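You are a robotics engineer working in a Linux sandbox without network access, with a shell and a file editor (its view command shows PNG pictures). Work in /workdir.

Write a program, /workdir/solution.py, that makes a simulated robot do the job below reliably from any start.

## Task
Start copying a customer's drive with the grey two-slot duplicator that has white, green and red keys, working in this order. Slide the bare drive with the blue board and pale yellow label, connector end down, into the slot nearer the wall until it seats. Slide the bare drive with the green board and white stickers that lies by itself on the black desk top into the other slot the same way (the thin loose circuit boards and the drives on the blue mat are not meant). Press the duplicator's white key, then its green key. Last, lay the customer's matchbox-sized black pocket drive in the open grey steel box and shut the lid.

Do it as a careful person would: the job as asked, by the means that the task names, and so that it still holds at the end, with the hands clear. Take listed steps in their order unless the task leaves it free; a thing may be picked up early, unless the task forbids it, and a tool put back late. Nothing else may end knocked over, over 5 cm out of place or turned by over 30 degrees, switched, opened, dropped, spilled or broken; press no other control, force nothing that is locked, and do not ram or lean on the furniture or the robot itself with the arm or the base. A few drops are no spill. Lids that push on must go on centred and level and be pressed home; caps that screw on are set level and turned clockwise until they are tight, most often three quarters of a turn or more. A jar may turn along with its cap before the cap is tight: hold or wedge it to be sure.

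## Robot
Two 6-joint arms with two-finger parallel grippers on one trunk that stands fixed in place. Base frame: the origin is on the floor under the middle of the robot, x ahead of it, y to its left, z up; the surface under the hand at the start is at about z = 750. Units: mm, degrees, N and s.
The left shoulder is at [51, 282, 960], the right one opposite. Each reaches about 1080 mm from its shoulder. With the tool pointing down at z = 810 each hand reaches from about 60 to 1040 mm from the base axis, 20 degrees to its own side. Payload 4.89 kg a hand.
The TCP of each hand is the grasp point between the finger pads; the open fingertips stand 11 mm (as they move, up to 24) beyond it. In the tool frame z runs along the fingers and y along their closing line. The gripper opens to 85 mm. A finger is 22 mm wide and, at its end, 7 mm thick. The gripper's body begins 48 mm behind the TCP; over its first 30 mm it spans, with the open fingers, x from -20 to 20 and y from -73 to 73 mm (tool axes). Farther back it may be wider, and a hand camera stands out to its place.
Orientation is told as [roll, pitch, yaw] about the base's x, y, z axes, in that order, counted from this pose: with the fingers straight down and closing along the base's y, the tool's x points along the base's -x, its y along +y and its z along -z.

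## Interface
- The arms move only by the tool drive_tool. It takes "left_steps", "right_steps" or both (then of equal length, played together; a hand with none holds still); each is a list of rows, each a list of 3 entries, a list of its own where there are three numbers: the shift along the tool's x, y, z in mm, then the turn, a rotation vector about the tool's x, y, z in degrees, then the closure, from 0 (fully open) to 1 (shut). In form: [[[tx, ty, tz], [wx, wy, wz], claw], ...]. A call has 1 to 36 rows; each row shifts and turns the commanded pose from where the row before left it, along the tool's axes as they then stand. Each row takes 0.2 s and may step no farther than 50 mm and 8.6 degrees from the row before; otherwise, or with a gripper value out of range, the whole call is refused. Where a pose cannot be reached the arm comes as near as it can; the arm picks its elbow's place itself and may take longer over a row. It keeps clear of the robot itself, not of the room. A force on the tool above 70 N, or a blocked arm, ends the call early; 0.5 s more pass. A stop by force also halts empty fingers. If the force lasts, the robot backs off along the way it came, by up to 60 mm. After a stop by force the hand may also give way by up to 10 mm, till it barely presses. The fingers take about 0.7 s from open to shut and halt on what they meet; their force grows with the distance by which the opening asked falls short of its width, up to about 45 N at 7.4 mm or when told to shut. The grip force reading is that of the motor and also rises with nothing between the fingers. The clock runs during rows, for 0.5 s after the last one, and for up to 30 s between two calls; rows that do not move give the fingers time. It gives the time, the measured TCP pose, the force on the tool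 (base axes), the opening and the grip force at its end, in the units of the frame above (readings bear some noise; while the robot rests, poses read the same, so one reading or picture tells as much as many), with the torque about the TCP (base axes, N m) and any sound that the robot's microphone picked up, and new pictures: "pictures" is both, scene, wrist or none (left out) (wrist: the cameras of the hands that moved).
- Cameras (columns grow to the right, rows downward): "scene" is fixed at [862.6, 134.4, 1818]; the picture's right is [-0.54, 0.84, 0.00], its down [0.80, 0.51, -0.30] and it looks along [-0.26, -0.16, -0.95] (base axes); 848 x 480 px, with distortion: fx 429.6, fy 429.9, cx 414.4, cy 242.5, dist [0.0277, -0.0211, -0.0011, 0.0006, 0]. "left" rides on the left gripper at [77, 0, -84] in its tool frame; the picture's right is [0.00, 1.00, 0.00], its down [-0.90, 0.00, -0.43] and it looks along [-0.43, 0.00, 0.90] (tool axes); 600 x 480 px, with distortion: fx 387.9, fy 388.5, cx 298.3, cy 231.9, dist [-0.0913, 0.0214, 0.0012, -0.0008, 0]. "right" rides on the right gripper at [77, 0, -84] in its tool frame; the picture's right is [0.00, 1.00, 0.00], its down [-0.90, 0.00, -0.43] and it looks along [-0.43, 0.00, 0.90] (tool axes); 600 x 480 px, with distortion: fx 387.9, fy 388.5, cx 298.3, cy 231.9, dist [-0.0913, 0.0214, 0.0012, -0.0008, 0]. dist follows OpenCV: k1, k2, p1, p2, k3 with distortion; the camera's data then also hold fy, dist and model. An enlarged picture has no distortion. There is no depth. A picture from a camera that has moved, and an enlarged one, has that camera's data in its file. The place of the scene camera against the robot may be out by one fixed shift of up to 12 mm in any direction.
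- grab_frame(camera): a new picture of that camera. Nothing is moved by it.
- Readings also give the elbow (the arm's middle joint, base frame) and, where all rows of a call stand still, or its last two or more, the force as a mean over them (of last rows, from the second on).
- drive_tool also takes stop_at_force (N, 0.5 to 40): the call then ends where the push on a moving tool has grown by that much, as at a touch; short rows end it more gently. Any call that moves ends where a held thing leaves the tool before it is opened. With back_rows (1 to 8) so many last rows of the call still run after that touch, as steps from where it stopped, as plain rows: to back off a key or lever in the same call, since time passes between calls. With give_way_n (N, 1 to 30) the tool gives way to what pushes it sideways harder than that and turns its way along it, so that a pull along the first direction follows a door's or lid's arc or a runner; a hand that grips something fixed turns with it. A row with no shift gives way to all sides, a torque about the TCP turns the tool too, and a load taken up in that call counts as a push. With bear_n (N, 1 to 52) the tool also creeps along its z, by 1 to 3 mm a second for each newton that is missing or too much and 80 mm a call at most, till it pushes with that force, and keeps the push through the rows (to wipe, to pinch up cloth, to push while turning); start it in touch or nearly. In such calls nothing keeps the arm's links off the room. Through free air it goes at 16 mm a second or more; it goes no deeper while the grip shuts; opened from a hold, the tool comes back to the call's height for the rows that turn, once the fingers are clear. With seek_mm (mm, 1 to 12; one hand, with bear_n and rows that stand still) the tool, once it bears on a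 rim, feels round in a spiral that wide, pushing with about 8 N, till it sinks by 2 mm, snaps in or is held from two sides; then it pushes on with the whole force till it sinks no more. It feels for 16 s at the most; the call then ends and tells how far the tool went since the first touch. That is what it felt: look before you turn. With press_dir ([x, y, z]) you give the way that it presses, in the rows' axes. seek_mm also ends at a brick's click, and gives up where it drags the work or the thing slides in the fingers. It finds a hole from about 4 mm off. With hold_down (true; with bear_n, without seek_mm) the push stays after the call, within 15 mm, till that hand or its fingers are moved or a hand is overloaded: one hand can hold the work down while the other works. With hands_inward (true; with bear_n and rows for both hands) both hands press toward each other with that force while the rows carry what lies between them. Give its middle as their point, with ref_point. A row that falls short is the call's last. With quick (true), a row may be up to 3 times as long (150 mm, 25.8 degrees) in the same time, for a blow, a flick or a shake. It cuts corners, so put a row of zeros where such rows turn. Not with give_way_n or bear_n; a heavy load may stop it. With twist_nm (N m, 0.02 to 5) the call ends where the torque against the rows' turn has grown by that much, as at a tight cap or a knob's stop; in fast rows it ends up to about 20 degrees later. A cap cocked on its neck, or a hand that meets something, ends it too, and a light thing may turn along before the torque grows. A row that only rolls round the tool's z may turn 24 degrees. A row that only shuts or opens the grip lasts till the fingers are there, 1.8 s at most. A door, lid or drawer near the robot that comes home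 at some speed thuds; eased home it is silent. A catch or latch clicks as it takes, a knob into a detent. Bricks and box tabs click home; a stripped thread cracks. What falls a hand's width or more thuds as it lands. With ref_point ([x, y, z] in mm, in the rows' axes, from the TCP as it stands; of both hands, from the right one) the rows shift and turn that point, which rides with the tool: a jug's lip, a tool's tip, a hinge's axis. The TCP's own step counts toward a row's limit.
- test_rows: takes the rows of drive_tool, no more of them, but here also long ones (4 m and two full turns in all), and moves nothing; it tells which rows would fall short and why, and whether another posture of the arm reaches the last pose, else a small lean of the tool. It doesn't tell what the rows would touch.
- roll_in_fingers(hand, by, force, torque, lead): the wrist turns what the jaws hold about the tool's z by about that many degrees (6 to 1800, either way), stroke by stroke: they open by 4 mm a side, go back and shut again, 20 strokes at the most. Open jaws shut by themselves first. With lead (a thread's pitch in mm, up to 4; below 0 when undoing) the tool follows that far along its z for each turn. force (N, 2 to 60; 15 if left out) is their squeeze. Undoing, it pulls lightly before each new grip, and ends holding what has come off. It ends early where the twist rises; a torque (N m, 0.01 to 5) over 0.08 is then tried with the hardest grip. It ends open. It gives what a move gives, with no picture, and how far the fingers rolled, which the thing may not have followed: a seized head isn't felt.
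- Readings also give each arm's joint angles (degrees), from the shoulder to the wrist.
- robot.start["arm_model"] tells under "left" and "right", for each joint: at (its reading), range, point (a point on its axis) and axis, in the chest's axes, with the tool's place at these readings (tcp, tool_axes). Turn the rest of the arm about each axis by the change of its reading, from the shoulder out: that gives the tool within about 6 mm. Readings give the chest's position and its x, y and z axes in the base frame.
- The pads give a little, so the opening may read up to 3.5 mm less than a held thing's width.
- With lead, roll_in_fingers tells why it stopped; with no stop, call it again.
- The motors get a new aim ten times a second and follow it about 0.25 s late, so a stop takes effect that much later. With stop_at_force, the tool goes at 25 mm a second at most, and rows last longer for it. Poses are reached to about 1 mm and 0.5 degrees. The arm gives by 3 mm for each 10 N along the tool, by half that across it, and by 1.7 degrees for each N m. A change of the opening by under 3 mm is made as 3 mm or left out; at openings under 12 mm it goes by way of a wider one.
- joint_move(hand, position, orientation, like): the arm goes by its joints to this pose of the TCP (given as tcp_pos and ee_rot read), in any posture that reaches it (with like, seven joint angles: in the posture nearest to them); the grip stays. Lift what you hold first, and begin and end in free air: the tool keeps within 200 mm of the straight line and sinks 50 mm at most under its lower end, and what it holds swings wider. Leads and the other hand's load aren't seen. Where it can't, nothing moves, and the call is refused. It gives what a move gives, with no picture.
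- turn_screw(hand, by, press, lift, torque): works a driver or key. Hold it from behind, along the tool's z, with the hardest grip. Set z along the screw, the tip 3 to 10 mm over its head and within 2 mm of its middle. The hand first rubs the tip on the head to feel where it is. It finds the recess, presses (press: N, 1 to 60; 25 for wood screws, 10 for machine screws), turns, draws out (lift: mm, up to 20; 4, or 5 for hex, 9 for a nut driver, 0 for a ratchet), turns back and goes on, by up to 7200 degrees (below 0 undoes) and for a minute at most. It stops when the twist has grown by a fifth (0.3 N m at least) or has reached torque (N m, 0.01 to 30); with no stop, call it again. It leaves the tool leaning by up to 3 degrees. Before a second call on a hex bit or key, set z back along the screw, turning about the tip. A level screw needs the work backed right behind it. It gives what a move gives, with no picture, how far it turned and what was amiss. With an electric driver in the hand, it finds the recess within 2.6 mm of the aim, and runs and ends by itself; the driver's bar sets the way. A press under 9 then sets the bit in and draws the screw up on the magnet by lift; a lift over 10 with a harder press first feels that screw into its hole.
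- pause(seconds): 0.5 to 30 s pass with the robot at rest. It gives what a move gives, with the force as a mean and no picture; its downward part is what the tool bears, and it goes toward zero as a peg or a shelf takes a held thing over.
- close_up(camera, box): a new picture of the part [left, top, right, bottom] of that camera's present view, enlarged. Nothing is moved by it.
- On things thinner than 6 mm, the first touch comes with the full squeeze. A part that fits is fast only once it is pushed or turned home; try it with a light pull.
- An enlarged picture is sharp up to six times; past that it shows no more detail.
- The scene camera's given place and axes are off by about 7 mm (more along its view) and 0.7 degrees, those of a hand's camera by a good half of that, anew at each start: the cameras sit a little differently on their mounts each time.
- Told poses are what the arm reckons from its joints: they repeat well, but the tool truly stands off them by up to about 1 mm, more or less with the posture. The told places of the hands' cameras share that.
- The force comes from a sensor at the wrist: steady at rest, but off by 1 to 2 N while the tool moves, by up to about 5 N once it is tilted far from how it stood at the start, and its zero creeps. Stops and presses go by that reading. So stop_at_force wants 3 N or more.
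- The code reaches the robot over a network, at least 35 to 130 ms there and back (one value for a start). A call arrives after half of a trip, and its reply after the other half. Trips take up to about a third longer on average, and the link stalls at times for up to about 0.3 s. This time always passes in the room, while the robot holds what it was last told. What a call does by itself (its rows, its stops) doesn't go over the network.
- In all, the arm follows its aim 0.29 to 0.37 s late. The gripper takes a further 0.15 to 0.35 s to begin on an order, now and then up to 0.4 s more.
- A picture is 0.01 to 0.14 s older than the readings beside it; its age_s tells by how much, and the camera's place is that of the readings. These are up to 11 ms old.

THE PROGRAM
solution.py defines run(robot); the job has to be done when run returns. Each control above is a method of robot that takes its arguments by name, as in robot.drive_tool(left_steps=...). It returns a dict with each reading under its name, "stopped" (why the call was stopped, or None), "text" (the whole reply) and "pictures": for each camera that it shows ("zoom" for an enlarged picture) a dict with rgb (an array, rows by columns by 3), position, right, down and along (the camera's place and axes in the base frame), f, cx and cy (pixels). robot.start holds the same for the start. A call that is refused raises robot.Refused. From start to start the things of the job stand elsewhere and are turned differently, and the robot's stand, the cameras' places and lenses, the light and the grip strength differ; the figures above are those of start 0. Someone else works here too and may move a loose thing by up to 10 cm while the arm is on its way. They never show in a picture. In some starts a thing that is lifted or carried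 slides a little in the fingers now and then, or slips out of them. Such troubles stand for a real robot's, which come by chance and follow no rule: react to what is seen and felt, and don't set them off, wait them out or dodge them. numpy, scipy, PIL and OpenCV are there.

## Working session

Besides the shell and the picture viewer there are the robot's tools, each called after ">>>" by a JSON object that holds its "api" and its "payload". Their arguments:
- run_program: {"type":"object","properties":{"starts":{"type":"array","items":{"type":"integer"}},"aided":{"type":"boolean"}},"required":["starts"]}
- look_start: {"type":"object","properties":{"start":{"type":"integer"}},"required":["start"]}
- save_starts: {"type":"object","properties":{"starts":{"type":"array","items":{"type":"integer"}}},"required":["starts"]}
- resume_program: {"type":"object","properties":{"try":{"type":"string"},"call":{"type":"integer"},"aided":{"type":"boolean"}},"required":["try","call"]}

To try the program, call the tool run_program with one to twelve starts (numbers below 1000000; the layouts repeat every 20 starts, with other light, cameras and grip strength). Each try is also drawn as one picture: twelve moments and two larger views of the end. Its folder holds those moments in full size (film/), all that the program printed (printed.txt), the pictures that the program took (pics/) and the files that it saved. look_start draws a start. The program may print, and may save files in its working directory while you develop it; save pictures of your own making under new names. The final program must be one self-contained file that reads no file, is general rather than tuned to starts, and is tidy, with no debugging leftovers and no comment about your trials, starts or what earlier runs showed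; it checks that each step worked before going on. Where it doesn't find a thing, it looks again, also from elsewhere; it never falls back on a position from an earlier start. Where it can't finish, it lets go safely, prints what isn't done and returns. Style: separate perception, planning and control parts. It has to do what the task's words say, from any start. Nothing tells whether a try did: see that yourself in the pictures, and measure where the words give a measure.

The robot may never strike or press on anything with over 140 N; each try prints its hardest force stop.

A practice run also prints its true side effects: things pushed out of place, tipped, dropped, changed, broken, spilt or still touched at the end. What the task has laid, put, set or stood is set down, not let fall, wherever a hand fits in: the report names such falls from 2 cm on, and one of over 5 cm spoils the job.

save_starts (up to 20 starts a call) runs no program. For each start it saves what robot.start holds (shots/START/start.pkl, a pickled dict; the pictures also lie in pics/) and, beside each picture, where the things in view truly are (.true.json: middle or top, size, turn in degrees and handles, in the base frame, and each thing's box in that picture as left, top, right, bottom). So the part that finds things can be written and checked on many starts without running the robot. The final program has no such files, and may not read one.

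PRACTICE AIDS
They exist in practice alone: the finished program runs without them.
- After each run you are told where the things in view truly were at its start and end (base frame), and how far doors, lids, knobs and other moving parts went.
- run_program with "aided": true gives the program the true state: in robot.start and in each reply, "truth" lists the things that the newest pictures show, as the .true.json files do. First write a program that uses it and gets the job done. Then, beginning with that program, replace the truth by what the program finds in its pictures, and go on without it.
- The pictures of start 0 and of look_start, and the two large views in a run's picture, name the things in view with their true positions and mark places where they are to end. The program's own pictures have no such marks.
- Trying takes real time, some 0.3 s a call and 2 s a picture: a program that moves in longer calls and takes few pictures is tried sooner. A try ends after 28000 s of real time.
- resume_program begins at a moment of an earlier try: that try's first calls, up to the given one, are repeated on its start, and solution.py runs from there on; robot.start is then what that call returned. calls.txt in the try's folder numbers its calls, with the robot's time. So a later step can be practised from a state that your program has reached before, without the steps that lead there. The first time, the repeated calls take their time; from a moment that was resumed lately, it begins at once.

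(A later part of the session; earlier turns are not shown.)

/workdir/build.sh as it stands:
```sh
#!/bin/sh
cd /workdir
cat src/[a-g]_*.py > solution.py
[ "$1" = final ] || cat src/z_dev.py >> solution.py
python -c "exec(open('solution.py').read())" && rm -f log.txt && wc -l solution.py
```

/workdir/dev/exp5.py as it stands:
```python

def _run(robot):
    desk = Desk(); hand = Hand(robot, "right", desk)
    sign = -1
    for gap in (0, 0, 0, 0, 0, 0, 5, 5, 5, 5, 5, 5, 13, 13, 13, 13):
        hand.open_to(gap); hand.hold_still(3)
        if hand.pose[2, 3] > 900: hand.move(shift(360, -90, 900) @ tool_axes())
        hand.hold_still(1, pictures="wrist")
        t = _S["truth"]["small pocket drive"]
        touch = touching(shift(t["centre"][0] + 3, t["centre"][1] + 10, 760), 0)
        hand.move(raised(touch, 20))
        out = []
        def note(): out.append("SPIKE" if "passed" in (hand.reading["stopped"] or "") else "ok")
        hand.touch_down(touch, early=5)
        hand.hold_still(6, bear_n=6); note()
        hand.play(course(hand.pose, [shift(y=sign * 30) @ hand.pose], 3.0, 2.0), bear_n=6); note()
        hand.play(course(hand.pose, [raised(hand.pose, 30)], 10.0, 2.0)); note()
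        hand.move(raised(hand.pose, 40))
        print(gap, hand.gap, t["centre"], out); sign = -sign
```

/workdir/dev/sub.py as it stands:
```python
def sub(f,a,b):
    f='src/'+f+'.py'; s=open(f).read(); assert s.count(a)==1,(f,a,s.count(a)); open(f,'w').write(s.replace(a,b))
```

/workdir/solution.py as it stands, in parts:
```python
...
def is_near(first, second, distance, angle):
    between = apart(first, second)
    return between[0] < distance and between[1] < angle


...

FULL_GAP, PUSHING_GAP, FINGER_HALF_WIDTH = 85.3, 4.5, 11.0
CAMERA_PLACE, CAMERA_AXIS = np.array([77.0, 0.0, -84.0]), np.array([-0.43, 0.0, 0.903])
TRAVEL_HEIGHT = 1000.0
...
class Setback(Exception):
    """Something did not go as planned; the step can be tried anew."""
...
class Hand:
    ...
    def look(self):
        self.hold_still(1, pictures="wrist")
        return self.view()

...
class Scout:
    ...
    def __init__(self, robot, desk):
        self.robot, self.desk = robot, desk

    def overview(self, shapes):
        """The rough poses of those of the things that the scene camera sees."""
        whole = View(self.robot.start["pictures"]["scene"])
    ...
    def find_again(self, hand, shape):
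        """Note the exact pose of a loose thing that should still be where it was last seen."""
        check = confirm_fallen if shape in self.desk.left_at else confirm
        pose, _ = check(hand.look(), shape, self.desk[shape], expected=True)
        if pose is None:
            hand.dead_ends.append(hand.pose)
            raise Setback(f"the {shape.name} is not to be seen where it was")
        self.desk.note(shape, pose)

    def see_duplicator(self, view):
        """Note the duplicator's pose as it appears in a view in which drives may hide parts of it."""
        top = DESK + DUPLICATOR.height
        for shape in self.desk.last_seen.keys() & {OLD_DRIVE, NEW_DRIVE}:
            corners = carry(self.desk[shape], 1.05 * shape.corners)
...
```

>>> {"api": "run_program", "payload": {"starts": [223,224,225,226,228,229], "aided": true}}

```text
start 223: the program ran to its end; ended at 639 s after 240 calls; force stops 1, the hardest at 70 N; side effects: none; picture: runs/033_start223/film.png
truly, at the start (base frame, mm): old customer drive middle [850.0, 50.0, 755.0], turned 90.0 degrees; duplicator's source bay top [1048.0, 50.0, 772.0], turned -90.0 degrees; new blank drive middle [690.0, 90.0, 755.0], turned 90.0 degrees; duplicator's target bay top [1014.0, 50.0, 772.0], turned -90.0 degrees; duplicator power key middle [985.0, 94.0, 809.0], slid to -0.0 (shut 0.0, open 2.0); duplicator clone key middle [985.0, 50.0, 809.0], slid to -0.0 (shut 0.0, open 2.0); small pocket drive middle [854.0, -140.0, 755.0], turned -90.0 degrees; steel drive box top [355.0, -33.0, 753.0], turned -78.0 degrees; steel box lid middle [441.0, -14.0, 854.0], turned to 110.0 degrees (shut 0.0, open 110.0); kitchen scale middle [625.0, -355.0, 759.0], turned -97.0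 degrees; kitchen scale tare button middle [533.0, -399.0, 769.0], slid to -0.0 (shut 0.0, open 2.0); white screw pot middle [750.0, -235.0, 770.0], turned -90.0 degrees; box lock screw middle [455.0, -16.0, 898.0], turned to -0.0 degrees (shut 0.0, open 90.0); folded blue wiping cloth middle [590.0, -135.0, 753.0], its own corners [[503.0, -71.0, 751.0], [503.0, -78.0, 753.0], [507.0, -76.0, 754.0], [511.0, -73.0, 756.0]], 27% lying open; rubber stamp middle [810.0, -415.0, 788.0], turned -85.0 degrees; steel parts dish middle [875.0, -275.0, 771.0], turned -90.0 degrees
truly, at the end (base frame, mm): old customer drive middle [850.0, 50.0, 755.0], turned 90.0 degrees; duplicator's source bay top [1048.0, 50.0, 772.0], turned -90.0 degrees; new blank drive middle [690.0, 90.0, 755.0], turned 90.0 degrees; duplicator's target bay top [1014.0, 50.0, 772.0], turned -90.0 degrees; duplicator power key middle [985.0, 94.0, 809.0], slid to -0.0 (shut 0.0, open 2.0); duplicator clone key middle [985.0, 50.0, 809.0], slid to -0.0 (shut 0.0, open 2.0); small pocket drive middle [352.0, -30.0, 757.0], turned 90.0 degrees; steel drive box top [355.0, -29.0, 753.0], turned -79.0 degrees; steel box lid middle [344.0, -31.0, 786.0], turned to -0.0 degrees (shut 0.0, open 110.0); box lock screw middle [301.0, -44.0, 783.0], turned to 0.0 degrees (shut 0.0, open 90.0); steel drive box middle [348.0, -30.0, 767.0], turned -79.0 degrees; marker pen middle [525.0, 90.0, 759.0], turned -84.0 degrees; folded blue wiping cloth middle [590.0, -135.0, 753.0], its own corners [[503.0, -71.0, 751.0], [503.0, -78.0, 753.0], [507.0, -76.0, 754.0], [511.0, -73.0, 756.0]], 27% lying open; stray screw middle [650.0, -35.0, 752.0], turned -80.0 degrees; mouse main button middle [624.0, 446.0, 787.0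], slid to -0.0 (shut 0.0, open 1.0); mouse menu button middle [625.0, 422.0, 787.0], slid to -0.0 (shut 0.0, open 1.0)
truly, parts that move: duplicator power key slides from 0 (shut) to 2 (open) mm: -0 at the start, -0 to -0 on the way, -0 at the end; duplicator clone key slides from 0 (shut) to 2 (open) mm: -0 at the start, -0 to -0 on the way, -0 at the end; steel box lid turns from 0 (shut) to 110 (open) degrees: 110 at the start, -0 to 110 on the way, -0 at the end; kitchen scale tare button slides from 0 (shut) to 2 (open) mm: -0 at the start, -0 to -0 on the way, -0 at the end; box lock screw turns from 0 (shut) to 90 (open) degrees: -0 at the start, -0 to -0 on the way, 0 at the end; mouse menu button slides from 0 (shut) to 1 (open) mm: -0 at the start, -0 to -0 on the way, -0 at the end; mouse main button slides from 0 (shut) to 1 (open) mm: -0 at the start, -0 to -0 on the way, -0 at the end; keyboard right arrow key slides from 0 (shut) to 3 (open) mm: -0 at the start, -0 to -0 on the way, -0 at the end
Setback while trying to stow: the pocket drive slipped out of the fingers
Setback while trying to stow: the pocket drive slipped out of the fingers
Setback while trying to stow: the pocket drive slipped out of the fingers
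Setback while trying to stow: the right hand has no way to its goal
stowed
lid True

start 224: the program ran to its end; ended at 484 s after 223 calls; force stops 0; side effects: none; picture: runs/033_start224/film.png
truly, at the start (base frame, mm): old customer drive middle [850.0, 50.0, 755.0], turned 90.0 degrees; duplicator's source bay top [1048.0, 50.0, 772.0], turned -90.0 degrees; new blank drive middle [690.0, 90.0, 755.0], turned 90.0 degrees; duplicator's target bay top [1014.0, 50.0, 772.0], turned -90.0 degrees; duplicator power key middle [985.0, 94.0, 809.0], slid to -0.0 (shut 0.0, open 2.0); duplicator clone key middle [985.0, 50.0, 809.0], slid to -0.0 (shut 0.0, open 2.0); small pocket drive middle [854.0, -140.0, 755.0], turned -90.0 degrees; steel drive box top [365.0, -128.0, 753.0], turned -113.0 degrees; steel box lid middle [447.0, -162.0, 854.0], turned to 110.0 degrees (shut 0.0, open 110.0); box lock screw middle [457.0, -171.0, 898.0], turned to -0.0 degrees (shut 0.0, open 90.0); black rubber bumper middle [620.0, 180.0, 753.0], turned -60.0 degrees; black rubber bumper middle [632.0, 158.0, 753.0], turned 10.0 degrees; marker pen middle [525.0, 90.0, 759.0], turned -84.0 degrees; black adapter plug middle [545.0, 244.0, 754.0], turned -160.0 degrees; free grey cable end middle [677.0, 245.0, 753.0], turned 172.0 degrees; second grey cable end middle [712.0, 245.0, 753.0], turned -170.0 degrees
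truly, at the end (base frame, mm): old customer drive middle [850.0, 50.0, 755.0], turned 90.0 degrees; duplicator's source bay top [1048.0, 50.0, 772.0], turned -90.0 degrees; new blank drive middle [690.0, 90.0, 755.0], turned 90.0 degrees; duplicator's target bay top [1014.0, 50.0, 772.0], turned -90.0 degrees; duplicator power key middle [985.0, 94.0, 809.0], slid to -0.0 (shut 0.0, open 2.0); duplicator clone key middle [985.0, 50.0, 809.0], slid to -0.0 (shut 0.0, open 2.0); small pocket drive middle [364.0, -126.0, 757.0], turned 92.0 degrees; steel drive box top [366.0, -128.0, 753.0], turned -113.0 degrees; steel box lid middle [356.0, -124.0, 786.0], turned to -0.0 degrees (shut 0.0, open 110.0); box lock screw middle [312.0, -110.0, 783.0], turned to 0.0 degrees (shut 0.0, open 90.0); steel drive box middle [359.0, -125.0, 767.0], turned -113.0 degrees; folded blue wiping cloth middle [590.0, -135.0, 753.0], its own corners [[503.0, -71.0, 751.0], [503.0, -78.0, 753.0], [507.0, -76.0, 754.0], [511.0, -73.0, 756.0]], 27% lying open; marker pen middle [525.0, 90.0, 759.0], turned -84.0 degrees; mouse main button middle [624.0, 446.0, 787.0], slid to -0.0 (shut 0.0, open 1.0); mouse menu button middle [625.0, 422.0, 787.0], slid to -0.0 (shut 0.0, open 1.0); keyboard right arrow key middle [564.0, 528.0, 771.0], slid to -0.0 (shut 0.0, open 3.0)
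truly, parts that move: duplicator power key slides from 0 (shut) to 2 (open) mm: -0 at the start, -0 to -0 on the way, -0 at the end; duplicator clone key slides from 0 (shut) to 2 (open) mm: -0 at the start, -0 to -0 on the way, -0 at the end; steel box lid turns from 0 (shut) to 110 (open) degrees: 110 at the start, -0 to 110 on the way, -0 at the end; box lock screw turns from 0 (shut) to 90 (open) degrees: -0 at the start, -0 to -0 on the way, 0 at the end; kitchen scale tare button slides from 0 (shut) to 2 (open) mm: -0 at the start, -0 to -0 on the way, -0 at the end; mouse main button slides from 0 (shut) to 1 (open) mm: -0 at the start, -0 to -0 on the way, -0 at the end; mouse menu button slides from 0 (shut) to 1 (open) mm: -0 at the start, -0 to -0 on the way, -0 at the end; keyboard right arrow key slides from 0 (shut) to 3 (open) mm: -0 at the start, -0 to -0 on the way, -0 at the end
Setback while trying to stow: the pocket drive slipped out of the fingers
Setback while trying to stow: the pocket drive slipped out of the fingers
Setback while trying to stow: the right hand has no way to its goal
Setback while trying to stow: the pocket drive slipped out of the fingers
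stowed
lid True

start 225: the program ran to its end; ended at 495 s after 236 calls; force stops 0; side effects: none; picture: runs/033_start225/film.png
truly, at the start (base frame, mm): old customer drive middle [850.0, 50.0, 755.0], turned 90.0 degrees; duplicator's source bay top [1048.0, 50.0, 772.0], turned -90.0 degrees; new blank drive middle [690.0, 90.0, 755.0], turned 90.0 degrees; duplicator's target bay top [1014.0, 50.0, 772.0], turned -90.0 degrees; duplicator power key middle [985.0, 94.0, 809.0], slid to -0.0 (shut 0.0, open 2.0); duplicator clone key middle [985.0, 50.0, 809.0], slid to -0.0 (shut 0.0, open 2.0); small pocket drive middle [854.0, -140.0, 755.0], turned -90.0 degrees; steel drive box top [427.0, -138.0, 753.0], turned -79.0 degrees; steel box lid middle [513.0, -120.0, 854.0], turned to 110.0 degrees (shut 0.0, open 110.0); box lock screw middle [527.0, -122.0, 898.0], turned to -0.0 degrees (shut 0.0, open 90.0); kitchen scale middle [625.0, -355.0, 759.0], turned -97.0 degrees; white screw pot middle [750.0, -235.0, 770.0], turned -90.0 degrees; kitchen scale tare button middle [533.0, -399.0, 769.0], slid to -0.0 (shut 0.0, open 2.0); black adapter plug middle [545.0, 244.0, 754.0], turned -160.0 degrees; rubber stamp middle [810.0, -415.0, 788.0], turned -85.0 degrees; black rubber bumper middle [620.0, 180.0, 753.0], turned -60.0 degrees
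truly, at the end (base frame, mm): old customer drive middle [850.0, 50.0, 755.0], turned 90.0 degrees; duplicator's source bay top [1048.0, 50.0, 772.0], turned -90.0 degrees; new blank drive middle [690.0, 90.0, 755.0], turned 90.0 degrees; duplicator's target bay top [1014.0, 50.0, 772.0], turned -90.0 degrees; duplicator power key middle [985.0, 94.0, 809.0], slid to -0.0 (shut 0.0, open 2.0); duplicator clone key middle [985.0, 50.0, 809.0], slid to -0.0 (shut 0.0, open 2.0); small pocket drive middle [423.0, -138.0, 757.0], turned -76.0 degrees; steel drive box top [427.0, -138.0, 753.0], turned -78.0 degrees; steel box lid middle [417.0, -140.0, 786.0], turned to -0.0 degrees (shut 0.0, open 110.0); box lock screw middle [373.0, -153.0, 783.0], turned to 0.0 degrees (shut 0.0, open 90.0); steel drive box middle [420.0, -139.0, 767.0], turned -78.0 degrees; folded blue wiping cloth middle [590.0, -135.0, 753.0], its own corners [[503.0, -71.0, 751.0], [503.0, -78.0, 753.0], [507.0, -76.0, 754.0], [511.0, -73.0, 756.0]], 27% lying open; marker pen middle [525.0, 90.0, 759.0], turned -84.0 degrees; mouse main button middle [624.0, 446.0, 787.0], slid to -0.0 (shut 0.0, open 1.0); mouse menu button middle [625.0, 422.0, 787.0], slid to -0.0 (shut 0.0, open 1.0); keyboard right arrow key middle [564.0, 528.0, 771.0], slid to -0.0 (shut 0.0, open 3.0)
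truly, parts that move: duplicator power key slides from 0 (shut) to 2 (open) mm: -0 at the start, -0 to -0 on the way, -0 at the end; duplicator clone key slides from 0 (shut) to 2 (open) mm: -0 at the start, -0 to -0 on the way, -0 at the end; steel box lid turns from 0 (shut) to 110 (open) degrees: 110 at the start, -0 to 110 on the way, -0 at the end; box lock screw turns from 0 (shut) to 90 (open) degrees: -0 at the start, -0 to -0 on the way, 0 at the end; kitchen scale tare button slides from 0 (shut) to 2 (open) mm: -0 at the start, -0 to -0 on the way, -0 at the end; mouse menu button slides from 0 (shut) to 1 (open) mm: -0 at the start, -0 to -0 on the way, -0 at the end; mouse main button slides from 0 (shut) to 1 (open) mm: -0 at the start, -0 to -0 on the way, -0 at the end; keyboard right arrow key slides from 0 (shut) to 3 (open) mm: -0 at the start, -0 to -0 on the way, -0 at the end
Setback while trying to stow: the pocket drive slipped out of the fingers
Setback while trying to stow: the pocket drive slipped out of the fingers
Setback while trying to stow: the right hand has no way to its goal
Setback while trying to stow: the pocket drive slipped out of the fingers
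Setback while trying to stow: the right hand has no way to its goal
stowed
lid True

start 226: the program ran to its end; ended at 1184 s after 283 calls; force stops 0; side effects: none; picture: runs/033_start226/film.png
truly, at the start (base frame, mm): old customer drive middle [850.0, 50.0, 755.0], turned 90.0 degrees; duplicator's source bay top [1048.0, 50.0, 772.0], turned -90.0 degrees; new blank drive middle [690.0, 90.0, 755.0], turned 90.0 degrees; duplicator's target bay top [1014.0, 50.0, 772.0], turned -90.0 degrees; duplicator power key middle [985.0, 94.0, 809.0], slid to -0.0 (shut 0.0, open 2.0); duplicator clone key middle [985.0, 50.0, 809.0], slid to -0.0 (shut 0.0, open 2.0); small pocket drive middle [854.0, -140.0, 755.0], turned -90.0 degrees; steel drive box top [396.0, -124.0, 753.0], turned -36.0 degrees; steel box lid middle [449.0, -53.0, 854.0], turned to 110.0 degrees (shut 0.0, open 110.0); box lock screw middle [460.0, -46.0, 898.0], turned to -0.0 degrees (shut 0.0, open 90.0); kitchen scale middle [625.0, -355.0, 759.0], turned -97.0 degrees; kitchen scale tare button middle [533.0, -399.0, 769.0], slid to -0.0 (shut 0.0, open 2.0); rubber stamp middle [810.0, -415.0, 788.0], turned -85.0 degrees; black adapter plug middle [545.0, 244.0, 754.0], turned -160.0 degrees; marker pen middle [525.0, 90.0, 759.0], turned -84.0 degrees; white screw pot middle [750.0, -235.0, 770.0], turned -90.0 degrees
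truly, at the end (base frame, mm): old customer drive middle [850.0, 50.0, 755.0], turned 90.0 degrees; duplicator's source bay top [1048.0, 50.0, 772.0], turned -90.0 degrees; new blank drive middle [690.0, 90.0, 755.0], turned 90.0 degrees; duplicator's target bay top [1014.0, 50.0, 772.0], turned -90.0 degrees; duplicator power key middle [985.0, 94.0, 809.0], slid to -0.0 (shut 0.0, open 2.0); duplicator clone key middle [985.0, 50.0, 809.0], slid to -0.0 (shut 0.0, open 2.0); small pocket drive middle [464.0, -191.0, 765.0], turned 180.0 degrees; steel drive box top [396.0, -124.0, 753.0], turned -36.0 degrees; steel box lid middle [449.0, -53.0, 854.0], turned to 110.0 degrees (shut 0.0, open 110.0); box lock screw middle [460.0, -46.0, 898.0], turned to -0.0 degrees (shut 0.0, open 90.0); steel drive box middle [392.0, -130.0, 767.0], turned -36.0 degrees; folded blue wiping cloth middle [590.0, -135.0, 753.0], its own corners [[503.0, -71.0, 751.0], [503.0, -78.0, 753.0], [507.0, -76.0, 754.0], [511.0, -73.0, 756.0]], 27% lying open; kitchen scale tare button middle [533.0, -399.0, 769.0], slid to -0.0 (shut 0.0, open 2.0); kitchen scale middle [625.0, -355.0, 759.0], turned -97.0 degrees; mouse main button middle [624.0, 446.0, 787.0], slid to -0.0 (shut 0.0, open 1.0); mouse menu button middle [625.0, 422.0, 787.0], slid to -0.0 (shut 0.0, open 1.0)
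truly, parts that move: duplicator power key slides from 0 (shut) to 2 (open) mm: -0 at the start, -0 to -0 on the way, -0 at the end; duplicator clone key slides from 0 (shut) to 2 (open) mm: -0 at the start, -0 to -0 on the way, -0 at the end; steel box lid turns from 0 (shut) to 110 (open) degrees: 110 at the start, 110 to 110 on the way, 110 at the end; box lock screw turns from 0 (shut) to 90 (open) degrees: -0 at the start, -0 to -0 on the way, -0 at the end; kitchen scale tare button slides from 0 (shut) to 2 (open) mm: -0 at the start, -0 to -0 on the way, -0 at the end; mouse main button slides from 0 (shut) to 1 (open) mm: -0 at the start, -0 to -0 on the way, -0 at the end; mouse menu button slides from 0 (shut) to 1 (open) mm: -0 at the start, -0 to -0 on the way, -0 at the end; keyboard right arrow key slides from 0 (shut) to 3 (open) mm: -0 at the start, -0 to -0 on the way, -0 at the end
Setback while trying to stow: the pocket drive slipped out of the fingers
Setback while trying to stow: the pocket drive slipped out of the fingers
Setback while trying to stow: the pocket drive is not to be seen where it was
Setback while trying to stow: the pocket drive is not to be seen where it was
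Setback while trying to stow: the pocket drive is not to be seen where it was
Setback while trying to stow: the pocket drive is not to be seen where it was
Setback while trying to stow: the pocket drive is not to be seen where it was
Setback while trying to stow: the pocket drive is not to be seen where it was

start 228: the program ran to its end; ended at 364 s after 171 calls; force stops 2, the hardest at 70 N; side effects: none; picture: runs/033_start228/film.png
truly, at the start (base frame, mm): old customer drive middle [850.0, 100.0, 755.0], turned 90.0 degrees; duplicator's source bay top [1048.0, 100.0, 772.0], turned -90.0 degrees; new blank drive middle [690.0, 140.0, 755.0], turned 90.0 degrees; duplicator's target bay top [1014.0, 100.0, 772.0], turned -90.0 degrees; duplicator power key middle [985.0, 144.0, 809.0], slid to -0.0 (shut 0.0, open 2.0); duplicator clone key middle [985.0, 100.0, 809.0], slid to -0.0 (shut 0.0, open 2.0); small pocket drive middle [854.0, -90.0, 755.0], turned -90.0 degrees; steel drive box top [365.0, -55.0, 753.0], turned -73.0 degrees; steel box lid middle [449.0, -30.0, 854.0], turned to 110.0 degrees (shut 0.0, open 110.0); box lock screw middle [463.0, -31.0, 898.0], turned to -0.0 degrees (shut 0.0, open 90.0); black adapter plug middle [545.0, 294.0, 754.0], turned -160.0 degrees; marker pen middle [525.0, 140.0, 759.0], turned -84.0 degrees; black rubber bumper middle [620.0, 230.0, 753.0], turned -60.0 degrees; black rubber bumper middle [632.0, 208.0, 753.0], turned 10.0 degrees; kitchen scale tare button middle [533.0, -349.0, 769.0], slid to -0.0 (shut 0.0, open 2.0); free grey cable end middle [677.0, 295.0, 753.0], turned 172.0 degrees
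truly, at the end (base frame, mm): old customer drive middle [850.0, 100.0, 755.0], turned 90.0 degrees; duplicator's source bay top [1048.0, 100.0, 772.0], turned -90.0 degrees; new blank drive middle [690.0, 140.0, 755.0], turned 90.0 degrees; duplicator's target bay top [1014.0, 100.0, 772.0], turned -90.0 degrees; duplicator power key middle [985.0, 144.0, 809.0], slid to -0.0 (shut 0.0, open 2.0); duplicator clone key middle [985.0, 100.0, 809.0], slid to -0.0 (shut 0.0, open 2.0); steel drive box top [365.0, -55.0, 753.0], turned -73.0 degrees; steel box lid middle [355.0, -58.0, 786.0], turned to -0.0 degrees (shut 0.0, open 110.0); box lock screw middle [312.0, -75.0, 783.0], turned to 0.0 degrees (shut 0.0, open 90.0); steel drive box middle [358.0, -57.0, 767.0], turned -73.0 degrees; marker pen middle [525.0, 140.0, 759.0], turned -84.0 degrees; folded blue wiping cloth middle [590.0, -85.0, 753.0], its own corners [[503.0, -21.0, 751.0], [503.0, -28.0, 753.0], [507.0, -26.0, 754.0], [511.0, -23.0, 756.0]], 27% lying open; mouse menu button middle [625.0, 472.0, 787.0], slid to -0.0 (shut 0.0, open 1.0); mouse main button middle [624.0, 496.0, 787.0], slid to -0.0 (shut 0.0, open 1.0); black wireless mouse middle [599.0, 482.0, 772.0], turned -86.0 degrees; mouse wheel middle [627.0, 484.0, 783.0], turned to 0.0 degrees (shut 0.0, open 360.0)
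truly, parts that move: duplicator power key slides from 0 (shut) to 2 (open) mm: -0 at the start, -0 to -0 on the way, -0 at the end; duplicator clone key slides from 0 (shut) to 2 (open) mm: -0 at the start, -0 to -0 on the way, -0 at the end; steel box lid turns from 0 (shut) to 110 (open) degrees: 110 at the start, -0 to 110 on the way, -0 at the end; box lock screw turns from 0 (shut) to 90 (open) degrees: -0 at the start, -0 to -0 on the way, 0 at the end; kitchen scale tare button slides from 0 (shut) to 2 (open) mm: -0 at the start, -0 to -0 on the way, -0 at the end; mouse menu button slides from 0 (shut) to 1 (open) mm: -0 at the start, -0 to -0 on the way, -0 at the end; mouse main button slides from 0 (shut) to 1 (open) mm: -0 at the start, -0 to -0 on the way, -0 at the end; mouse wheel turns from 0 (shut) to 360 (open) degrees: 0 at the start, 0 to 0 on the way, 0 at the end
Setback while trying to stow: the pocket drive is not to be seen where it was
Setback while trying to stow: the pocket drive slipped out of the fingers
Setback while trying to stow: the pocket drive slipped out of the fingers
Setback while trying to stow: the pocket drive slipped out of the fingers
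stowed
lid True

start 229: the program ran to its end; ended at 464 s after 218 calls; force stops 0; side effects: small pocket drive was let fall 4 cm into its place; picture: runs/033_start229/film.png
truly, at the start (base frame, mm): old customer drive middle [850.0, 50.0, 755.0], turned 90.0 degrees; duplicator's source bay top [1041.0, 50.0, 772.0], turned -84.0 degrees; new blank drive middle [690.0, 90.0, 755.0], turned 90.0 degrees; duplicator's target bay top [1007.0, 46.0, 772.0], turned -84.0 degrees; duplicator power key middle [974.0, 87.0, 809.0], slid to -0.0 (shut 0.0, open 2.0); duplicator clone key middle [978.0, 43.0, 809.0], slid to -0.0 (shut 0.0, open 2.0); small pocket drive middle [854.0, -140.0, 755.0], turned -90.0 degrees; steel drive box top [388.0, 9.0, 753.0], turned -138.0 degrees; steel box lid middle [447.0, -57.0, 854.0], turned to 110.0 degrees (shut 0.0, open 110.0); box lock screw middle [452.0, -69.0, 898.0], turned to -0.0 degrees (shut 0.0, open 90.0); kitchen scale middle [625.0, -355.0, 759.0], turned -97.0 degrees; folded blue wiping cloth middle [590.0, -135.0, 753.0], its own corners [[503.0, -71.0, 751.0], [503.0, -78.0, 753.0], [507.0, -76.0, 754.0], [511.0, -73.0, 756.0]], 27% lying open; kitchen scale tare button middle [533.0, -399.0, 769.0], slid to -0.0 (shut 0.0, open 2.0); monitor power button middle [807.0, 411.0, 971.0], slid to -0.0 (shut 0.0, open 1.0); black adapter plug middle [545.0, 244.0, 754.0], turned -160.0 degrees; white screw pot middle [750.0, -235.0, 770.0], turned -90.0 degrees
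truly, at the end (base frame, mm): old customer drive middle [850.0, 50.0, 755.0], turned 90.0 degrees; duplicator's source bay top [1041.0, 50.0, 772.0], turned -84.0 degrees; new blank drive middle [690.0, 90.0, 755.0], turned 90.0 degrees; duplicator's target bay top [1007.0, 46.0, 772.0], turned -84.0 degrees; duplicator power key middle [974.0, 87.0, 809.0], slid to -0.0 (shut 0.0, open 2.0); duplicator clone key middle [978.0, 43.0, 809.0], slid to -0.0 (shut 0.0, open 2.0); small pocket drive middle [467.0, 77.0, 755.0], turned 39.0 degrees; steel drive box top [388.0, 9.0, 753.0], turned -138.0 degrees; steel box lid middle [447.0, -57.0, 854.0], turned to 110.0 degrees (shut 0.0, open 110.0); box lock screw middle [452.0, -69.0, 898.0], turned to -0.0 degrees (shut 0.0, open 90.0); marker pen middle [525.0, 90.0, 759.0], turned -84.0 degrees; steel drive box middle [383.0, 14.0, 767.0], turned -138.0 degrees; black adapter plug middle [545.0, 244.0, 754.0], turned -160.0 degrees; black rubber bumper middle [620.0, 180.0, 753.0], turned -60.0 degrees; black rubber bumper middle [632.0, 158.0, 753.0], turned 10.0 degrees; folded blue wiping cloth middle [590.0, -135.0, 753.0], its own corners [[503.0, -71.0, 751.0], [503.0, -78.0, 753.0], [507.0, -76.0, 754.0], [511.0, -73.0, 756.0]], 27% lying open
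truly, parts that move: duplicator power key slides from 0 (shut) to 2 (open) mm: -0 at the start, -0 to -0 on the way, -0 at the end; duplicator clone key slides from 0 (shut) to 2 (open) mm: -0 at the start, -0 to -0 on the way, -0 at the end; steel box lid turns from 0 (shut) to 110 (open) degrees: 110 at the start, 110 to 110 on the way, 110 at the end; box lock screw turns from 0 (shut) to 90 (open) degrees: -0 at the start, -0 to -0 on the way, -0 at the end; kitchen scale tare button slides from 0 (shut) to 2 (open) mm: -0 at the start, -0 to -0 on the way, -0 at the end; monitor power button slides from 0 (shut) to 1 (open) mm: -0 at the start, -0 to -0 on the way, -0 at the end; mouse menu button slides from 0 (shut) to 1 (open) mm: -0 at the start, -0 to -0 on the way, -0 at the end; mouse wheel turns from 0 (shut) to 360 (open) degrees: 0 at the start, 0 to 0 on the way, 0 at the end
Setback while trying to stow: the pocket drive slipped out of the fingers
Setback while trying to stow: the pocket drive slipped out of the fingers
Setback while trying to stow: the pocket drive slipped out of the fingers
Setback while trying to stow: the right hand has no way to its goal
Setback while trying to stow: the pocket drive is not to be seen where it was
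Setback while trying to stow: the pocket drive is not to be seen where it was
Setback while trying to stow: the pocket drive is not to be seen where it was
Setback while trying to stow: the pocket drive is not to be seen where it was
```

```bash
cd /workdir; for s in 223 228; do echo == $s; grep -n -B4 -A2 "STOP.*passed" runs/033_start$s/log.txt | cut -c1-200 | head -24; done; for s in 226 229; do echo == $s; n=$(grep -n "DROP" runs/033_start$s/log.txt | tail -1 | cut -d: -f1); tail -n +$n runs/033_start$s/log.txt | grep -v "steel box\|lid_angle\|test\|rise\|look_at_box\|open_to" | uniq | cut -c1-210 | head -42; done
```

```text
== 223
200-#171 t446 r feel<touch_down<drag n36 [ 371.2 -104.9  796.8] [-0.1 -0.1  0.1] F [ 0.6 -0.1  0.5] gap 4.0 0.1 
201-#172 t450 r feel<touch_down<drag n22 [ 371.4 -104.6  784.2] [-0.1  0.   0.1] F [-0.1 -0.3  0.2] gap 0.0 5.5 STOP in row 16 (right hand): the force on the tool change
202-#173 t452 r drag<drag_free<take_pocket_drive n6 [ 371.3 -104.   783.7] [0.  0.  0.1] F [-0.8 -0.8  6.1] gap 0.0 13.5 
203-#174 t454 r drag<drag_free<take_pocket_drive n14 [ 386.2 -112.9  784.2] [ 0.2  0.1 -0.2] F [-0.4 -0.4  1.1] gap 4.0 0.1 STOP in row 8 (right hand): the held thing left the tool;
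204:#175 t457 r drag<drag_free<take_pocket_drive n8 [ 405.8 -124.2  784.1] [ 0.1  0.  -0.2] F [0.  0.7 0.7] gap 4.0 0.0 STOP in row 8 (right hand): the force on the tool passed 
205-#176 t458 r move<drag<drag_free n4 [ 405.9 -124.4  814.1] [ 0.1  0.  -0.2] F [ 0.1  0.4 -0.4] gap 4.0 0.1 
206-PRINT Setback while trying to stow: the right hand has no way to its goal
== 228
120-#98 t204 r move<set_out<drag_free n16 [ 380.8 -119.6  850.2] [ 0.4 -0.1 -0.1] F [ 0.5 -0.3  0. ] gap 5.3 0.0 
121-#99 t206 r feel<touch_down<drag n3 [ 381.  -120.3  837.8] [-0.1  0.  -0.1] F [ 0.5 -0.7  0.6] gap 5.3 0.0 
122-#100 t214 r feel<touch_down<drag n36 [ 380.6 -120.1  802.5] [-0.1  0.  -0.1] F [0.2 0.7 0.1] gap 5.3 0.1 
123-#101 t218 r feel<touch_down<drag n22 [ 381.2 -120.4  784.4] [-0.1  0.  -0.1] F [ 0.6 -1.1  0.4] gap 5.3 0.2 STOP in row 20 (right hand): the force on the tool change
124:#102 t221 r drag<drag_free<pull_off_walls n6 [ 380.9 -119.9  784.4] [-0.2  0.  -0.1] F [ 0.5 -1.7  5.8] gap 4.1 0.0 STOP in row 6 (right hand): the force on the tool passed 
125:#103 t223 r drag<drag_free<pull_off_walls n14 [ 388.6 -125.3  784.4] [-0.3  0.3 -0.1] F [ 0.  -0.9 -0.7] gap 4.1 0.0 STOP in row 6 (right hand): the force on the tool passed 
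126-#104 t224 r move<drag<drag_free n3 [ 388.8 -124.9  813.8] [-0.2  0.  -0.1] F [ 0.8 -0.8 -0.4] gap 4.1 0.1 
127-#106 t226 r move<set_out<rise n5 [ 388.7 -125.1  999.9] [-0.1  0.  -0.1] F [ 0.4  0.1 -0.8] gap 4.1 0.1 
== 226
DROP pocket drive stow_pocket_drive 4 of 8
#84 t188 r move<set_out<stow_pocket_drive n9 [ 392.5 -130.4  823.3] [-0.3  0.   4.4] F [0.8 0.  0.3] gap 19.6 0.0 
#85 t190 r give_up_load<move<set_out n4 [ 392.5 -130.4  823.3] [-0.3  0.   4.4] F [ 0.8 -0.   0.6] gap 19.6 0.2 
#87 t193 r move<let_go<give_up_load n5 [ 392.9 -130.9  867.7] [-0.3  0.   4.4] F [ 0.2  0.5 -0.3] gap 44.4 0.0 
PRINT Setback while trying to stow: the pocket drive slipped out of the fingers
     newly_at_walls [ 442.9 -171.8  765. ] {'name': 'small pocket drive', 'centre': [439.0, -175.0, 765.0], 'size': [30.0, 50.0, 10.0], 'yaw': 34.0, 'tilt': 90, 'foot_top_z': [750.0, 780.0]}
#95 t208 r move<set_out<drag_free n20 [ 442.  -171.7  850.2] [-0.1  0.2  0.1] F [-0.3  0.6 -0.1] gap 5.2 0.2 
#96 t209 r feel<touch_down<drag n3 [ 442.5 -171.6  838.6] [-0.1  0.2  0.1] F [0.4 0.2 1.2] gap 5.2 0.0 
#97 t218 r feel<touch_down<drag n36 [ 443.3 -171.5  803.7] [0.  0.1 0.1] F [ 0.4 -0.4  0.8] gap 0.0 8.7 STOP in row 36 (right hand): the force on the tool change
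#98 t220 r drag<drag_free<pull_off_walls n6 [ 443.3 -171.2  803.4] [0.  0.1 0.1] F [-0.7 -0.   5.9] gap 0.0 28.8 
#99 t222 r drag<drag_free<pull_off_walls n14 [ 461.1 -183.7  803.4] [-0.1  0.1  0.1] F [0.1 0.6 0.2] gap 4.1 0.1 STOP in row 10 (right hand): the held thing left the tool
#100 t224 r drag<drag_free<pull_off_walls n6 [ 476.5 -191.   803.6] [0.1 0.3 0.2] F [-2.9  1.5  7. ] gap 4.1 0.5 
#101 t225 r move<drag<drag_free n3 [ 476.9 -191.9  832.5] [0.1 0.2 0.2] F [0.4 0.3 0. ] gap 4.1 0.0 
     holds_pocket_drive -> False
#108 t240 r move<set_out<survey n19 [ 430.7 -191.6  999.9] [0.2 7.7 0.2] F [0.  1.1 0.6] gap 4.1 0.2 
#111 t273 r move<set_out<survey n7 [ 398.  -191.4  882.6] [ -0.1 -18.1  -0.1] F [ 0.4 -0.5  1.4] gap 4.1 0.0 
    p22 pocket drive's back OK like 0.63 sup 0.60 shown 1.00 mid [458.2 -85.6 765.6] X [ 46.  -34.1   0. ] Z [34.1 46.  -0.1] true ([464.0, -191.0, 765.0], 180.0, 90)
     is_hidden -> True
#116 t308 r move<set_out<survey n11 [ 438.5 -260.9  883. ] [ -0.2 -18.1  59.9] F [0.  0.3 1.4] gap 4.1 0.1 
#121 t344 r move<set_out<survey n19 [ 436.6 -122.8  882.6] [ -0.3 -18.  -59.6] F [0.9 0.1 1.7] gap 4.1 0.0 
    p24 pocket drive's back OK like 0.70 sup 0.57 shown 1.00 mid [ 461.5 -191.9  754.6] X [48.3 30.9  0. ] Z [ -0.    0.  -57.3] true ([464.0, -191.0, 765.0], 180.0, 90)
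    p24 pocket drive's back OK like 0.70 sup 0.57 shown 1.00 mid [ 461.6 -191.9  754.6] X [48.3 30.8  0. ] Z [ -0.    0.  -57.3] true ([464.0, -191.0, 765.0], 180.0, 90)
     is_hidden -> False
#125 t357 r move<set_out<take n13 [ 421.5 -217.4  871.7] [ 0.3 -0.1 32.6] F [0.5 0.1 1.7] gap 45.5 0.0 
    p25 pocket drive's back NO like -0.04 sup 0.21 shown 1.00 mid [ 460.6 -199.4  754.7] X [48.7 30.2  0. ] Z [  0.    0.  -57.3] true ([464.0, -191.0, 765.0], 180.0, 90)
PRINT Setback while trying to stow: the pocket drive is not to be seen where it was
     newly_at_walls [ 360.  -161.3  765. ] {'name': 'small pocket drive', 'centre': [464.0, -191.0, 765.0], 'size': [30.0, 50.0, 10.0], 'yaw': 180.0, 'tilt': 90, 'foot_top_z': [750.0, 780.0]}
     holds_pocket_drive -> False
#136 t377 r move<set_out<survey n20 [ 419.  -192.6 1000.3] [0.3 8.3 0.1] F [-0.1  0.5  0.5] gap 45.5 0.1 
#139 t409 r move<set_out<survey n2 [ 431.3 -191.6 1000. ] [-0.2  7.5  0.1] F [-0.2 -0.3  1. ] gap 45.5 0.0 
#142 t442 r move<set_out<survey n7 [ 398.4 -191.7  882.1] [  0.  -18.2  -0.1] F [ 0.1 -1.   0.5] gap 45.5 0.1 
    p30 pocket drive's back OK like 0.62 sup 0.61 shown 1.00 mid [458.2 -85.5 765.7] X [ 46.  -34.1   0. ] Z [34.1 46.  -0.1] true ([464.0, -191.0, 765.0], 180.0, 90)
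     is_hidden -> True
#147 t477 r move<set_out<survey n11 [ 437.1 -260.6  882.7] [  0.1 -18.   60.1] F [ 0.  -0.8  1.6] gap 45.5 0.1 
#152 t514 r move<set_out<survey n19 [ 437.3 -123.   881.7] [ -0.2 -17.9 -60.1] F [ 0.6  0.1 -0.2] gap 45.5 0.1 
    p32 pocket drive's back OK like 0.70 sup 0.60 shown 1.00 mid [ 461.7 -192.5  754.5] X [48.2 31.1  0. ] Z [ -0.    0.  -57.3] true ([464.0, -191.0, 765.0], 180.0, 90)
    p32 pocket drive's back OK like 0.70 sup 0.61 shown 1.00 mid [ 461.7 -192.5  754.5] X [48.2 31.   0. ] Z [ -0.    0.  -57.3] true ([464.0, -191.0, 765.0], 180.0, 90)
     is_hidden -> False
#156 t526 r move<set_out<take n13 [ 421.4 -218.5  872.2] [-0.2  0.3 32.9] F [-0.1  0.1  0.9] gap 45.5 0.0 
    p33 pocket drive's back NO like -0.02 sup 0.21 shown 1.00 mid [ 460.4 -199.1  754.8] X [48.7 30.2  0. ] Z [  0.   -0.  -57.3] true ([464.0, -191.0, 765.0], 180.0, 90)
PRINT Setback while trying to stow: the pocket drive is not to be seen where it was
     newly_at_walls [ 356.7 -159.   765. ] {'name': 'small pocket drive', 'centre': [464.0, -191.0, 765.0], 'size': [30.0, 50.0, 10.0], 'yaw': 180.0, 'tilt': 90, 'foot_top_z': [750.0, 780.0]}
== 229
DROP pocket drive stow_pocket_drive 4 of 8
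#112 t226 r move<set_out<stow_pocket_drive n9 [390.5  14.8 824.3] [-0.1 20.2  2.6] F [-0.1  0.   0.4] gap 19.5 0.1 
#113 t227 r give_up_load<move<set_out n4 [390.5  14.8 824.3] [-0.1 20.2  2.6] F [ 0.1 -0.2  0.6] gap 19.5 0.0 
#115 t230 r move<let_go<give_up_load n5 [405.6  15.8 867.1] [-0.1 20.2  2.6] F [-0.1  0.   1. ] gap 43.5 0.0 
PRINT Setback while trying to stow: the pocket drive slipped out of the fingers
     newly_at_walls [430.8  57.4 765. ] {'name': 'small pocket drive', 'centre': [417.0, 66.0, 765.0], 'size': [30.0, 50.0, 10.0], 'yaw': 35.0, 'tilt': 90, 'foot_top_z': [750.0, 780.0]}
#123 t242 r move<set_out<drag_free n8 [430.4  57.9 850.3] [-0.1  0.2  0.3] F [ 0.  -0.1  0.5] gap 5.1 0.2 
#124 t244 r feel<touch_down<drag n3 [430.8  56.6 837.9] [-0.1  0.2 -0.2] F [ 0.  -0.1  0.3] gap 5.1 0.1 
#125 t251 r feel<touch_down<drag n36 [431.1  57.1 803.1] [ 0.   0.2 -0.2] F [-0.2  0.4  3.4] gap 5.1 0.0 
#126 t253 r feel<touch_down<drag n22 [431.2  57.3 802.9] [ 0.1  0.2 -0.2] F [0.6 0.3 0.3] gap 0.0 6.3 STOP in row 3 (right hand): the force on the tool changed
#127 t255 r drag<drag_free<pull_off_walls n6 [431.4  56.5 803. ] [ 0.2  0.  -0.2] F [-0.6 -0.2  5.6] gap 4.0 0.0 
#128 t259 r drag<drag_free<pull_off_walls n14 [464.8  78.  788.5] [ 0.1  0.  -0.2] F [-0.4  0.2  0.7] gap 4.5 0.0 
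#129 t260 r move<drag<drag_free n4 [464.4  77.8 818.8] [ 0.1 -0.1 -0.2] F [-0.3  0.1 -0.2] gap 4.5 0.1 
     holds_pocket_drive -> False
#136 t270 r move<set_out<survey n7 [422.3  77.6 999.7] [-0.3  8.3  0. ] F [-0.1 -0.6  0.2] gap 4.5 0.0 
    p26 pocket drive's back OK like 0.64 sup 0.72 shown 1.00 mid [425.9  77.6 754.5] X [ 36.  -44.6  -0. ] Z [ -0.    0.  -57.3] true ([429.0, 75.0, 755.0], 39.0, 180)
     is_hidden -> False
#140 t281 r move<set_out<survey n2 [393.1  76.8 999.8] [ 0.2 10.1  0.1] F [0.2 0.1 0.6] gap 45.6 0.1 
    p27 pocket drive's back OK like 0.65 sup 0.75 shown 1.00 mid [425.5  77.4 754.5] X [ 35.9 -44.6  -0. ] Z [ -0.    0.  -57.3] true ([429.0, 75.0, 755.0], 39.0, 180)
     is_hidden -> False
#144 t291 r move<set_out<drag_free n5 [424.7  77.6 844.9] [-0.2  0.3  0.2] F [-0.3  0.5  0.3] gap 3.5 0.0 
#145 t292 r feel<touch_down<drag n3 [425.6  77.5 833.4] [-0.1 -0.2 -0.3] F [-0.6 -0.1  0.2] gap 3.5 0.2 
#146 t300 r feel<touch_down<drag n36 [426.   77.4 797.7] [-0.1 -0.2  0.2] F [-0.1  0.   0.5] gap 3.5 0.0 
#147 t304 r feel<touch_down<drag n23 [425.9  77.4 783.2] [-0.1 -0.1  0.2] F [-0.1  0.   0.5] gap 0.0 7.2 STOP in row 17 (right hand): the force on the tool change
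#148 t306 r drag<drag_free<take_pocket_drive n6 [426.4  77.  783.2] [0.1 0.  0.2] F [-0.8 -0.3  5.4] gap 0.0 22.0 
#149 t310 r drag<drag_free<take_pocket_drive n14 [464.4  77.3 783.2] [0.1 0.1 0.2] F [-2.2 -0.3  5.9] gap 0.0 22.6 
#150 t311 r move<drag<drag_free n3 [464.5  77.4 803. ] [0.1 0.1 0.2] F [-0.5 -0.1  0.2] gap 4.0 0.0 STOP in row 3 (right hand): the held thing left the tool;
#151 t312 r move<drag<drag_free n1 [464.5  77.3 813.7] [0.1 0.1 0.2] F [-0.2  0.  -0.3] gap 4.0 0.1 
PRINT Setback while trying to stow: the right hand has no way to its goal
     newly_at_walls None {'name': 'small pocket drive', 'centre': [467.0, 77.0, 755.0], 'size': [30.0, 50.0, 10.0], 'yaw': 39.0, 'tilt': 180, 'foot_top_z': [750.0, 760.0]}
     holds_pocket_drive -> False
#161 t327 r move<set_out<survey n7 [ 393.    77.6 1000.6] [ 0.  10.4  0.2] F [ 0.1 -0.1  0.5] gap 4.0 0.0 
#164 t359 r move<set_out<survey n2 [422.   77.4 999.8] [0.3 8.5 0.3] F [-0.8  0.1  0.3] gap 4.0 0.2 
    p31 pocket drive's back OK like 0.69 sup 0.80 shown 1.00 mid [463.8  78.7 754.3] X [ 35.9 -44.7  -0. ] Z [ -0.    0.  -57.3] true ([467.0, 77.0, 755.0], 39.0, 180)
    p31 pocket drive's back OK like 0.69 sup 0.78 shown 1.00 mid [463.8  78.7 754.3] X [ 35.8 -44.7  -0. ] Z [ -0.    0.  -57.3] true ([467.0, 77.0, 755.0], 39.0, 180)
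    p31 pocket drive's back OK like 0.61 sup 0.80 shown 1.00 mid [462.5  80.2 754.6] X [-35.8  44.8  -0. ] Z [ -0.   -0.  -57.3] true ([467.0, 77.0, 755.0], 39.0, 180)
    p31 pocket drive's back OK like 0.62 sup 0.80 shown 1.00 mid [462.5  80.2 754.6] X [-35.7  44.8  -0. ] Z [ -0.   -0.  -57.3] true ([467.0, 77.0, 755.0], 39.0, 180)
     is_hidden -> False
#168 t372 r move<set_out<take n8 [462.1  80.9 883.9] [  0.3  20.3 -51.2] F [-0.6  0.   1. ] gap 46.4 0.0 
    p32 pocket drive's back OK like 0.43 sup 0.48 shown 1.00 mid [463.6  80.9 754.8] X [ 38.4 -42.5   0. ] Z [  0.   -0.  -57.3] true ([467.0, 77.0, 755.0], 39.0, 180)
#170 t374 r move<take<take_pocket_drive n2 [466.2  77.5 809.3] [ -0.1  20.  -48.2] F [-0.4 -0.2  1.3] gap 46.4 0.1 
    p33 pocket drive's back NO like 0.29 sup 0.32 shown 1.00 mid [464.4  79.5 754.6] X [ 36.8 -43.9  -0. ] Z [ -0.    0.  -57.3] true ([467.0, 77.0, 755.0], 39.0, 180)
```

```bash
cd /workdir; python - <<'E'
exec(open('dev/sub.py').read())
sub('e_plan','= 85.3, 4.5, 11.0\n','= 85.3, 8.0, 11.0\n')
sub('g_job','''        self.robot, self.desk = robot, desk

    def overview''','''        self.robot, self.desk = robot, desk
        self.missed = []  # The poses at which a close look did not show what had been found there.

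    def overview''')
sub('g_job','''        """Note the exact pose of a loose thing that should still be where it was last seen."""
        check = confirm_fallen if shape in self.desk.left_at else confirm
        pose, _ = check(hand.look(), shape, self.desk[shape], expected=True)
        if pose is None:
            hand.dead_ends.append(hand.pose)
            raise Setback(f"the {shape.name} is not to be seen where it was")
        self.desk.note(shape, pose)
''','''        """Note the exact pose of a loose thing that should still be where it was last seen.

        If a new search has found it just where it was missed before, it is only hard to see from close by.
        """
        check = confirm_fallen if shape in self.desk.left_at else confirm
        pose, _ = check(hand.look(), shape, self.desk[shape], expected=True)
        if pose is not None:
            self.desk.note(shape, pose)
        elif not any(is_near(self.desk[shape], missed, 6, 10) for missed in self.missed):
            self.missed.append(self.desk[shape])
            raise Setback(f"the {shape.name} is not to be seen where it was")
''')
s=open('dev/exp5.py').read().replace("(0, 0, 0, 0, 0, 0, 5, 5, 5, 5, 5, 5, 13, 13, 13, 13)","[8] * 14").replace('else "ok")','else hand.gap)');open('dev/exp5.py','w').write(s)
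E
./build.sh; awk 'length>120' src/[a-g]*.py; cat dev/exp5.py >> solution.py
```

```text
1805 solution.py
```

>>> {"api": "resume_program", "payload": {"try": "031_start216", "call": 80, "aided": true}}

```text
start 216: the program ran to its end; ended at 401 s after 142 calls; force stops 3, the hardest at 70 N; side effects: none; picture: runs/034_start216/film.png
truly, at the start (base frame, mm): old customer drive middle [850.0, 50.0, 755.0], turned 90.0 degrees; duplicator's source bay top [1048.0, 50.0, 772.0], turned -90.0 degrees; new blank drive middle [690.0, 90.0, 755.0], turned 90.0 degrees; duplicator's target bay top [1014.0, 50.0, 772.0], turned -90.0 degrees; duplicator power key middle [985.0, 94.0, 809.0], slid to -0.0 (shut 0.0, open 2.0); duplicator clone key middle [985.0, 50.0, 809.0], slid to -0.0 (shut 0.0, open 2.0); small pocket drive middle [854.0, -140.0, 755.0], turned -90.0 degrees; steel drive box top [373.0, -11.0, 753.0], turned -97.0 degrees; steel box lid middle [461.0, -22.0, 854.0], turned to 110.0 degrees (shut 0.0, open 110.0); monitor power button middle [807.0, 411.0, 971.0], slid to -0.0 (shut 0.0, open 1.0); box lock screw middle [473.0, -28.0, 898.0], turned to -0.0 degrees (shut 0.0, open 90.0); mouse menu button middle [625.0, 422.0, 787.0], slid to -0.0 (shut 0.0, open 1.0); mouse main button middle [624.0, 446.0, 787.0], slid to -0.0 (shut 0.0, open 1.0); mouse wheel middle [627.0, 434.0, 783.0], turned to 0.0 degrees (shut 0.0, open 360.0); black wireless mouse middle [599.0, 432.0, 772.0], turned -86.0 degrees; black adapter plug middle [545.0, 244.0, 754.0], turned -160.0 degrees
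truly, at the end (base frame, mm): old customer drive middle [850.0, 50.0, 755.0], turned 90.0 degrees; duplicator's source bay top [1048.0, 50.0, 772.0], turned -90.0 degrees; new blank drive middle [690.0, 90.0, 755.0], turned 90.0 degrees; duplicator's target bay top [1014.0, 50.0, 772.0], turned -90.0 degrees; duplicator power key middle [985.0, 94.0, 809.0], slid to -0.0 (shut 0.0, open 2.0); duplicator clone key middle [985.0, 50.0, 809.0], slid to -0.0 (shut 0.0, open 2.0); small pocket drive middle [352.0, -153.0, 755.0], turned -101.0 degrees; steel drive box top [373.0, -11.0, 753.0], turned -97.0 degrees; steel box lid middle [461.0, -22.0, 854.0], turned to 110.0 degrees (shut 0.0, open 110.0); steel drive box middle [366.0, -10.0, 767.0], turned -97.0 degrees; folded blue wiping cloth middle [590.0, -135.0, 753.0], its own corners [[503.0, -71.0, 751.0], [503.0, -78.0, 753.0], [507.0, -76.0, 754.0], [511.0, -73.0, 756.0]], 27% lying open; marker pen middle [525.0, 90.0, 759.0], turned -84.0 degrees; kitchen scale tare button middle [533.0, -399.0, 769.0], slid to -0.0 (shut 0.0, open 2.0); kitchen scale middle [625.0, -355.0, 759.0], turned -97.0 degrees; mouse main button middle [624.0, 446.0, 787.0], slid to -0.0 (shut 0.0, open 1.0); mouse menu button middle [625.0, 422.0, 787.0], slid to -0.0 (shut 0.0, open 1.0)
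truly, parts that move: duplicator power key slides from 0 (shut) to 2 (open) mm: -0 at the start, -0 to -0 on the way, -0 at the end; duplicator clone key slides from 0 (shut) to 2 (open) mm: -0 at the start, -0 to -0 on the way, -0 at the end; steel box lid turns from 0 (shut) to 110 (open) degrees: 110 at the start, 110 to 110 on the way, 110 at the end; monitor power button slides from 0 (shut) to 1 (open) mm: -0 at the start, -0 to -0 on the way, -0 at the end; box lock screw turns from 0 (shut) to 90 (open) degrees: -0 at the start, -0 to -0 on the way, -0 at the end; mouse menu button slides from 0 (shut) to 1 (open) mm: -0 at the start, -0 to -0 on the way, -0 at the end; mouse main button slides from 0 (shut) to 1 (open) mm: -0 at the start, -0 to -0 on the way, -0 at the end; mouse wheel turns from 0 (shut) to 360 (open) degrees: 0 at the start, 0 to 0 on the way, 0 at the end
8 7.2 [357.0, -89.0, 755.0] [7.2, 7.2, 7.2]
8 7.2 [357.0, -117.0, 755.0] [7.2, 'SPIKE', 7.2]
8 7.2 [357.0, -111.0, 755.0] [7.2, 7.2, 7.2]
8 7.2 [357.0, -138.0, 755.0] [7.2, 'SPIKE', 7.2]
8 7.2 [355.0, -124.0, 755.0] [7.2, 7.2, 7.2]
8 7.2 [355.0, -152.0, 755.0] [7.2, 7.2, 7.2]
8 7.2 [355.0, -123.0, 755.0] [7.2, 6.8, 7.2]
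8 7.2 [355.0, -152.0, 755.0] [7.2, 7.2, 7.2]
8 7.2 [354.0, -127.0, 755.0] [7.2, 7.2, 7.2]
8 7.2 [355.0, -155.0, 755.0] [7.2, 7.2, 7.2]
8 7.2 [355.0, -126.0, 755.0] [7.2, 7.2, 7.2]
8 7.2 [355.0, -154.0, 755.0] [7.2, 'SPIKE', 7.2]
8 7.2 [352.0, -151.0, 755.0] [7.2, 7.2, 7.2]
8 7.2 [351.0, -180.0, 755.0] [7.2, 7.2, 7.2]
```

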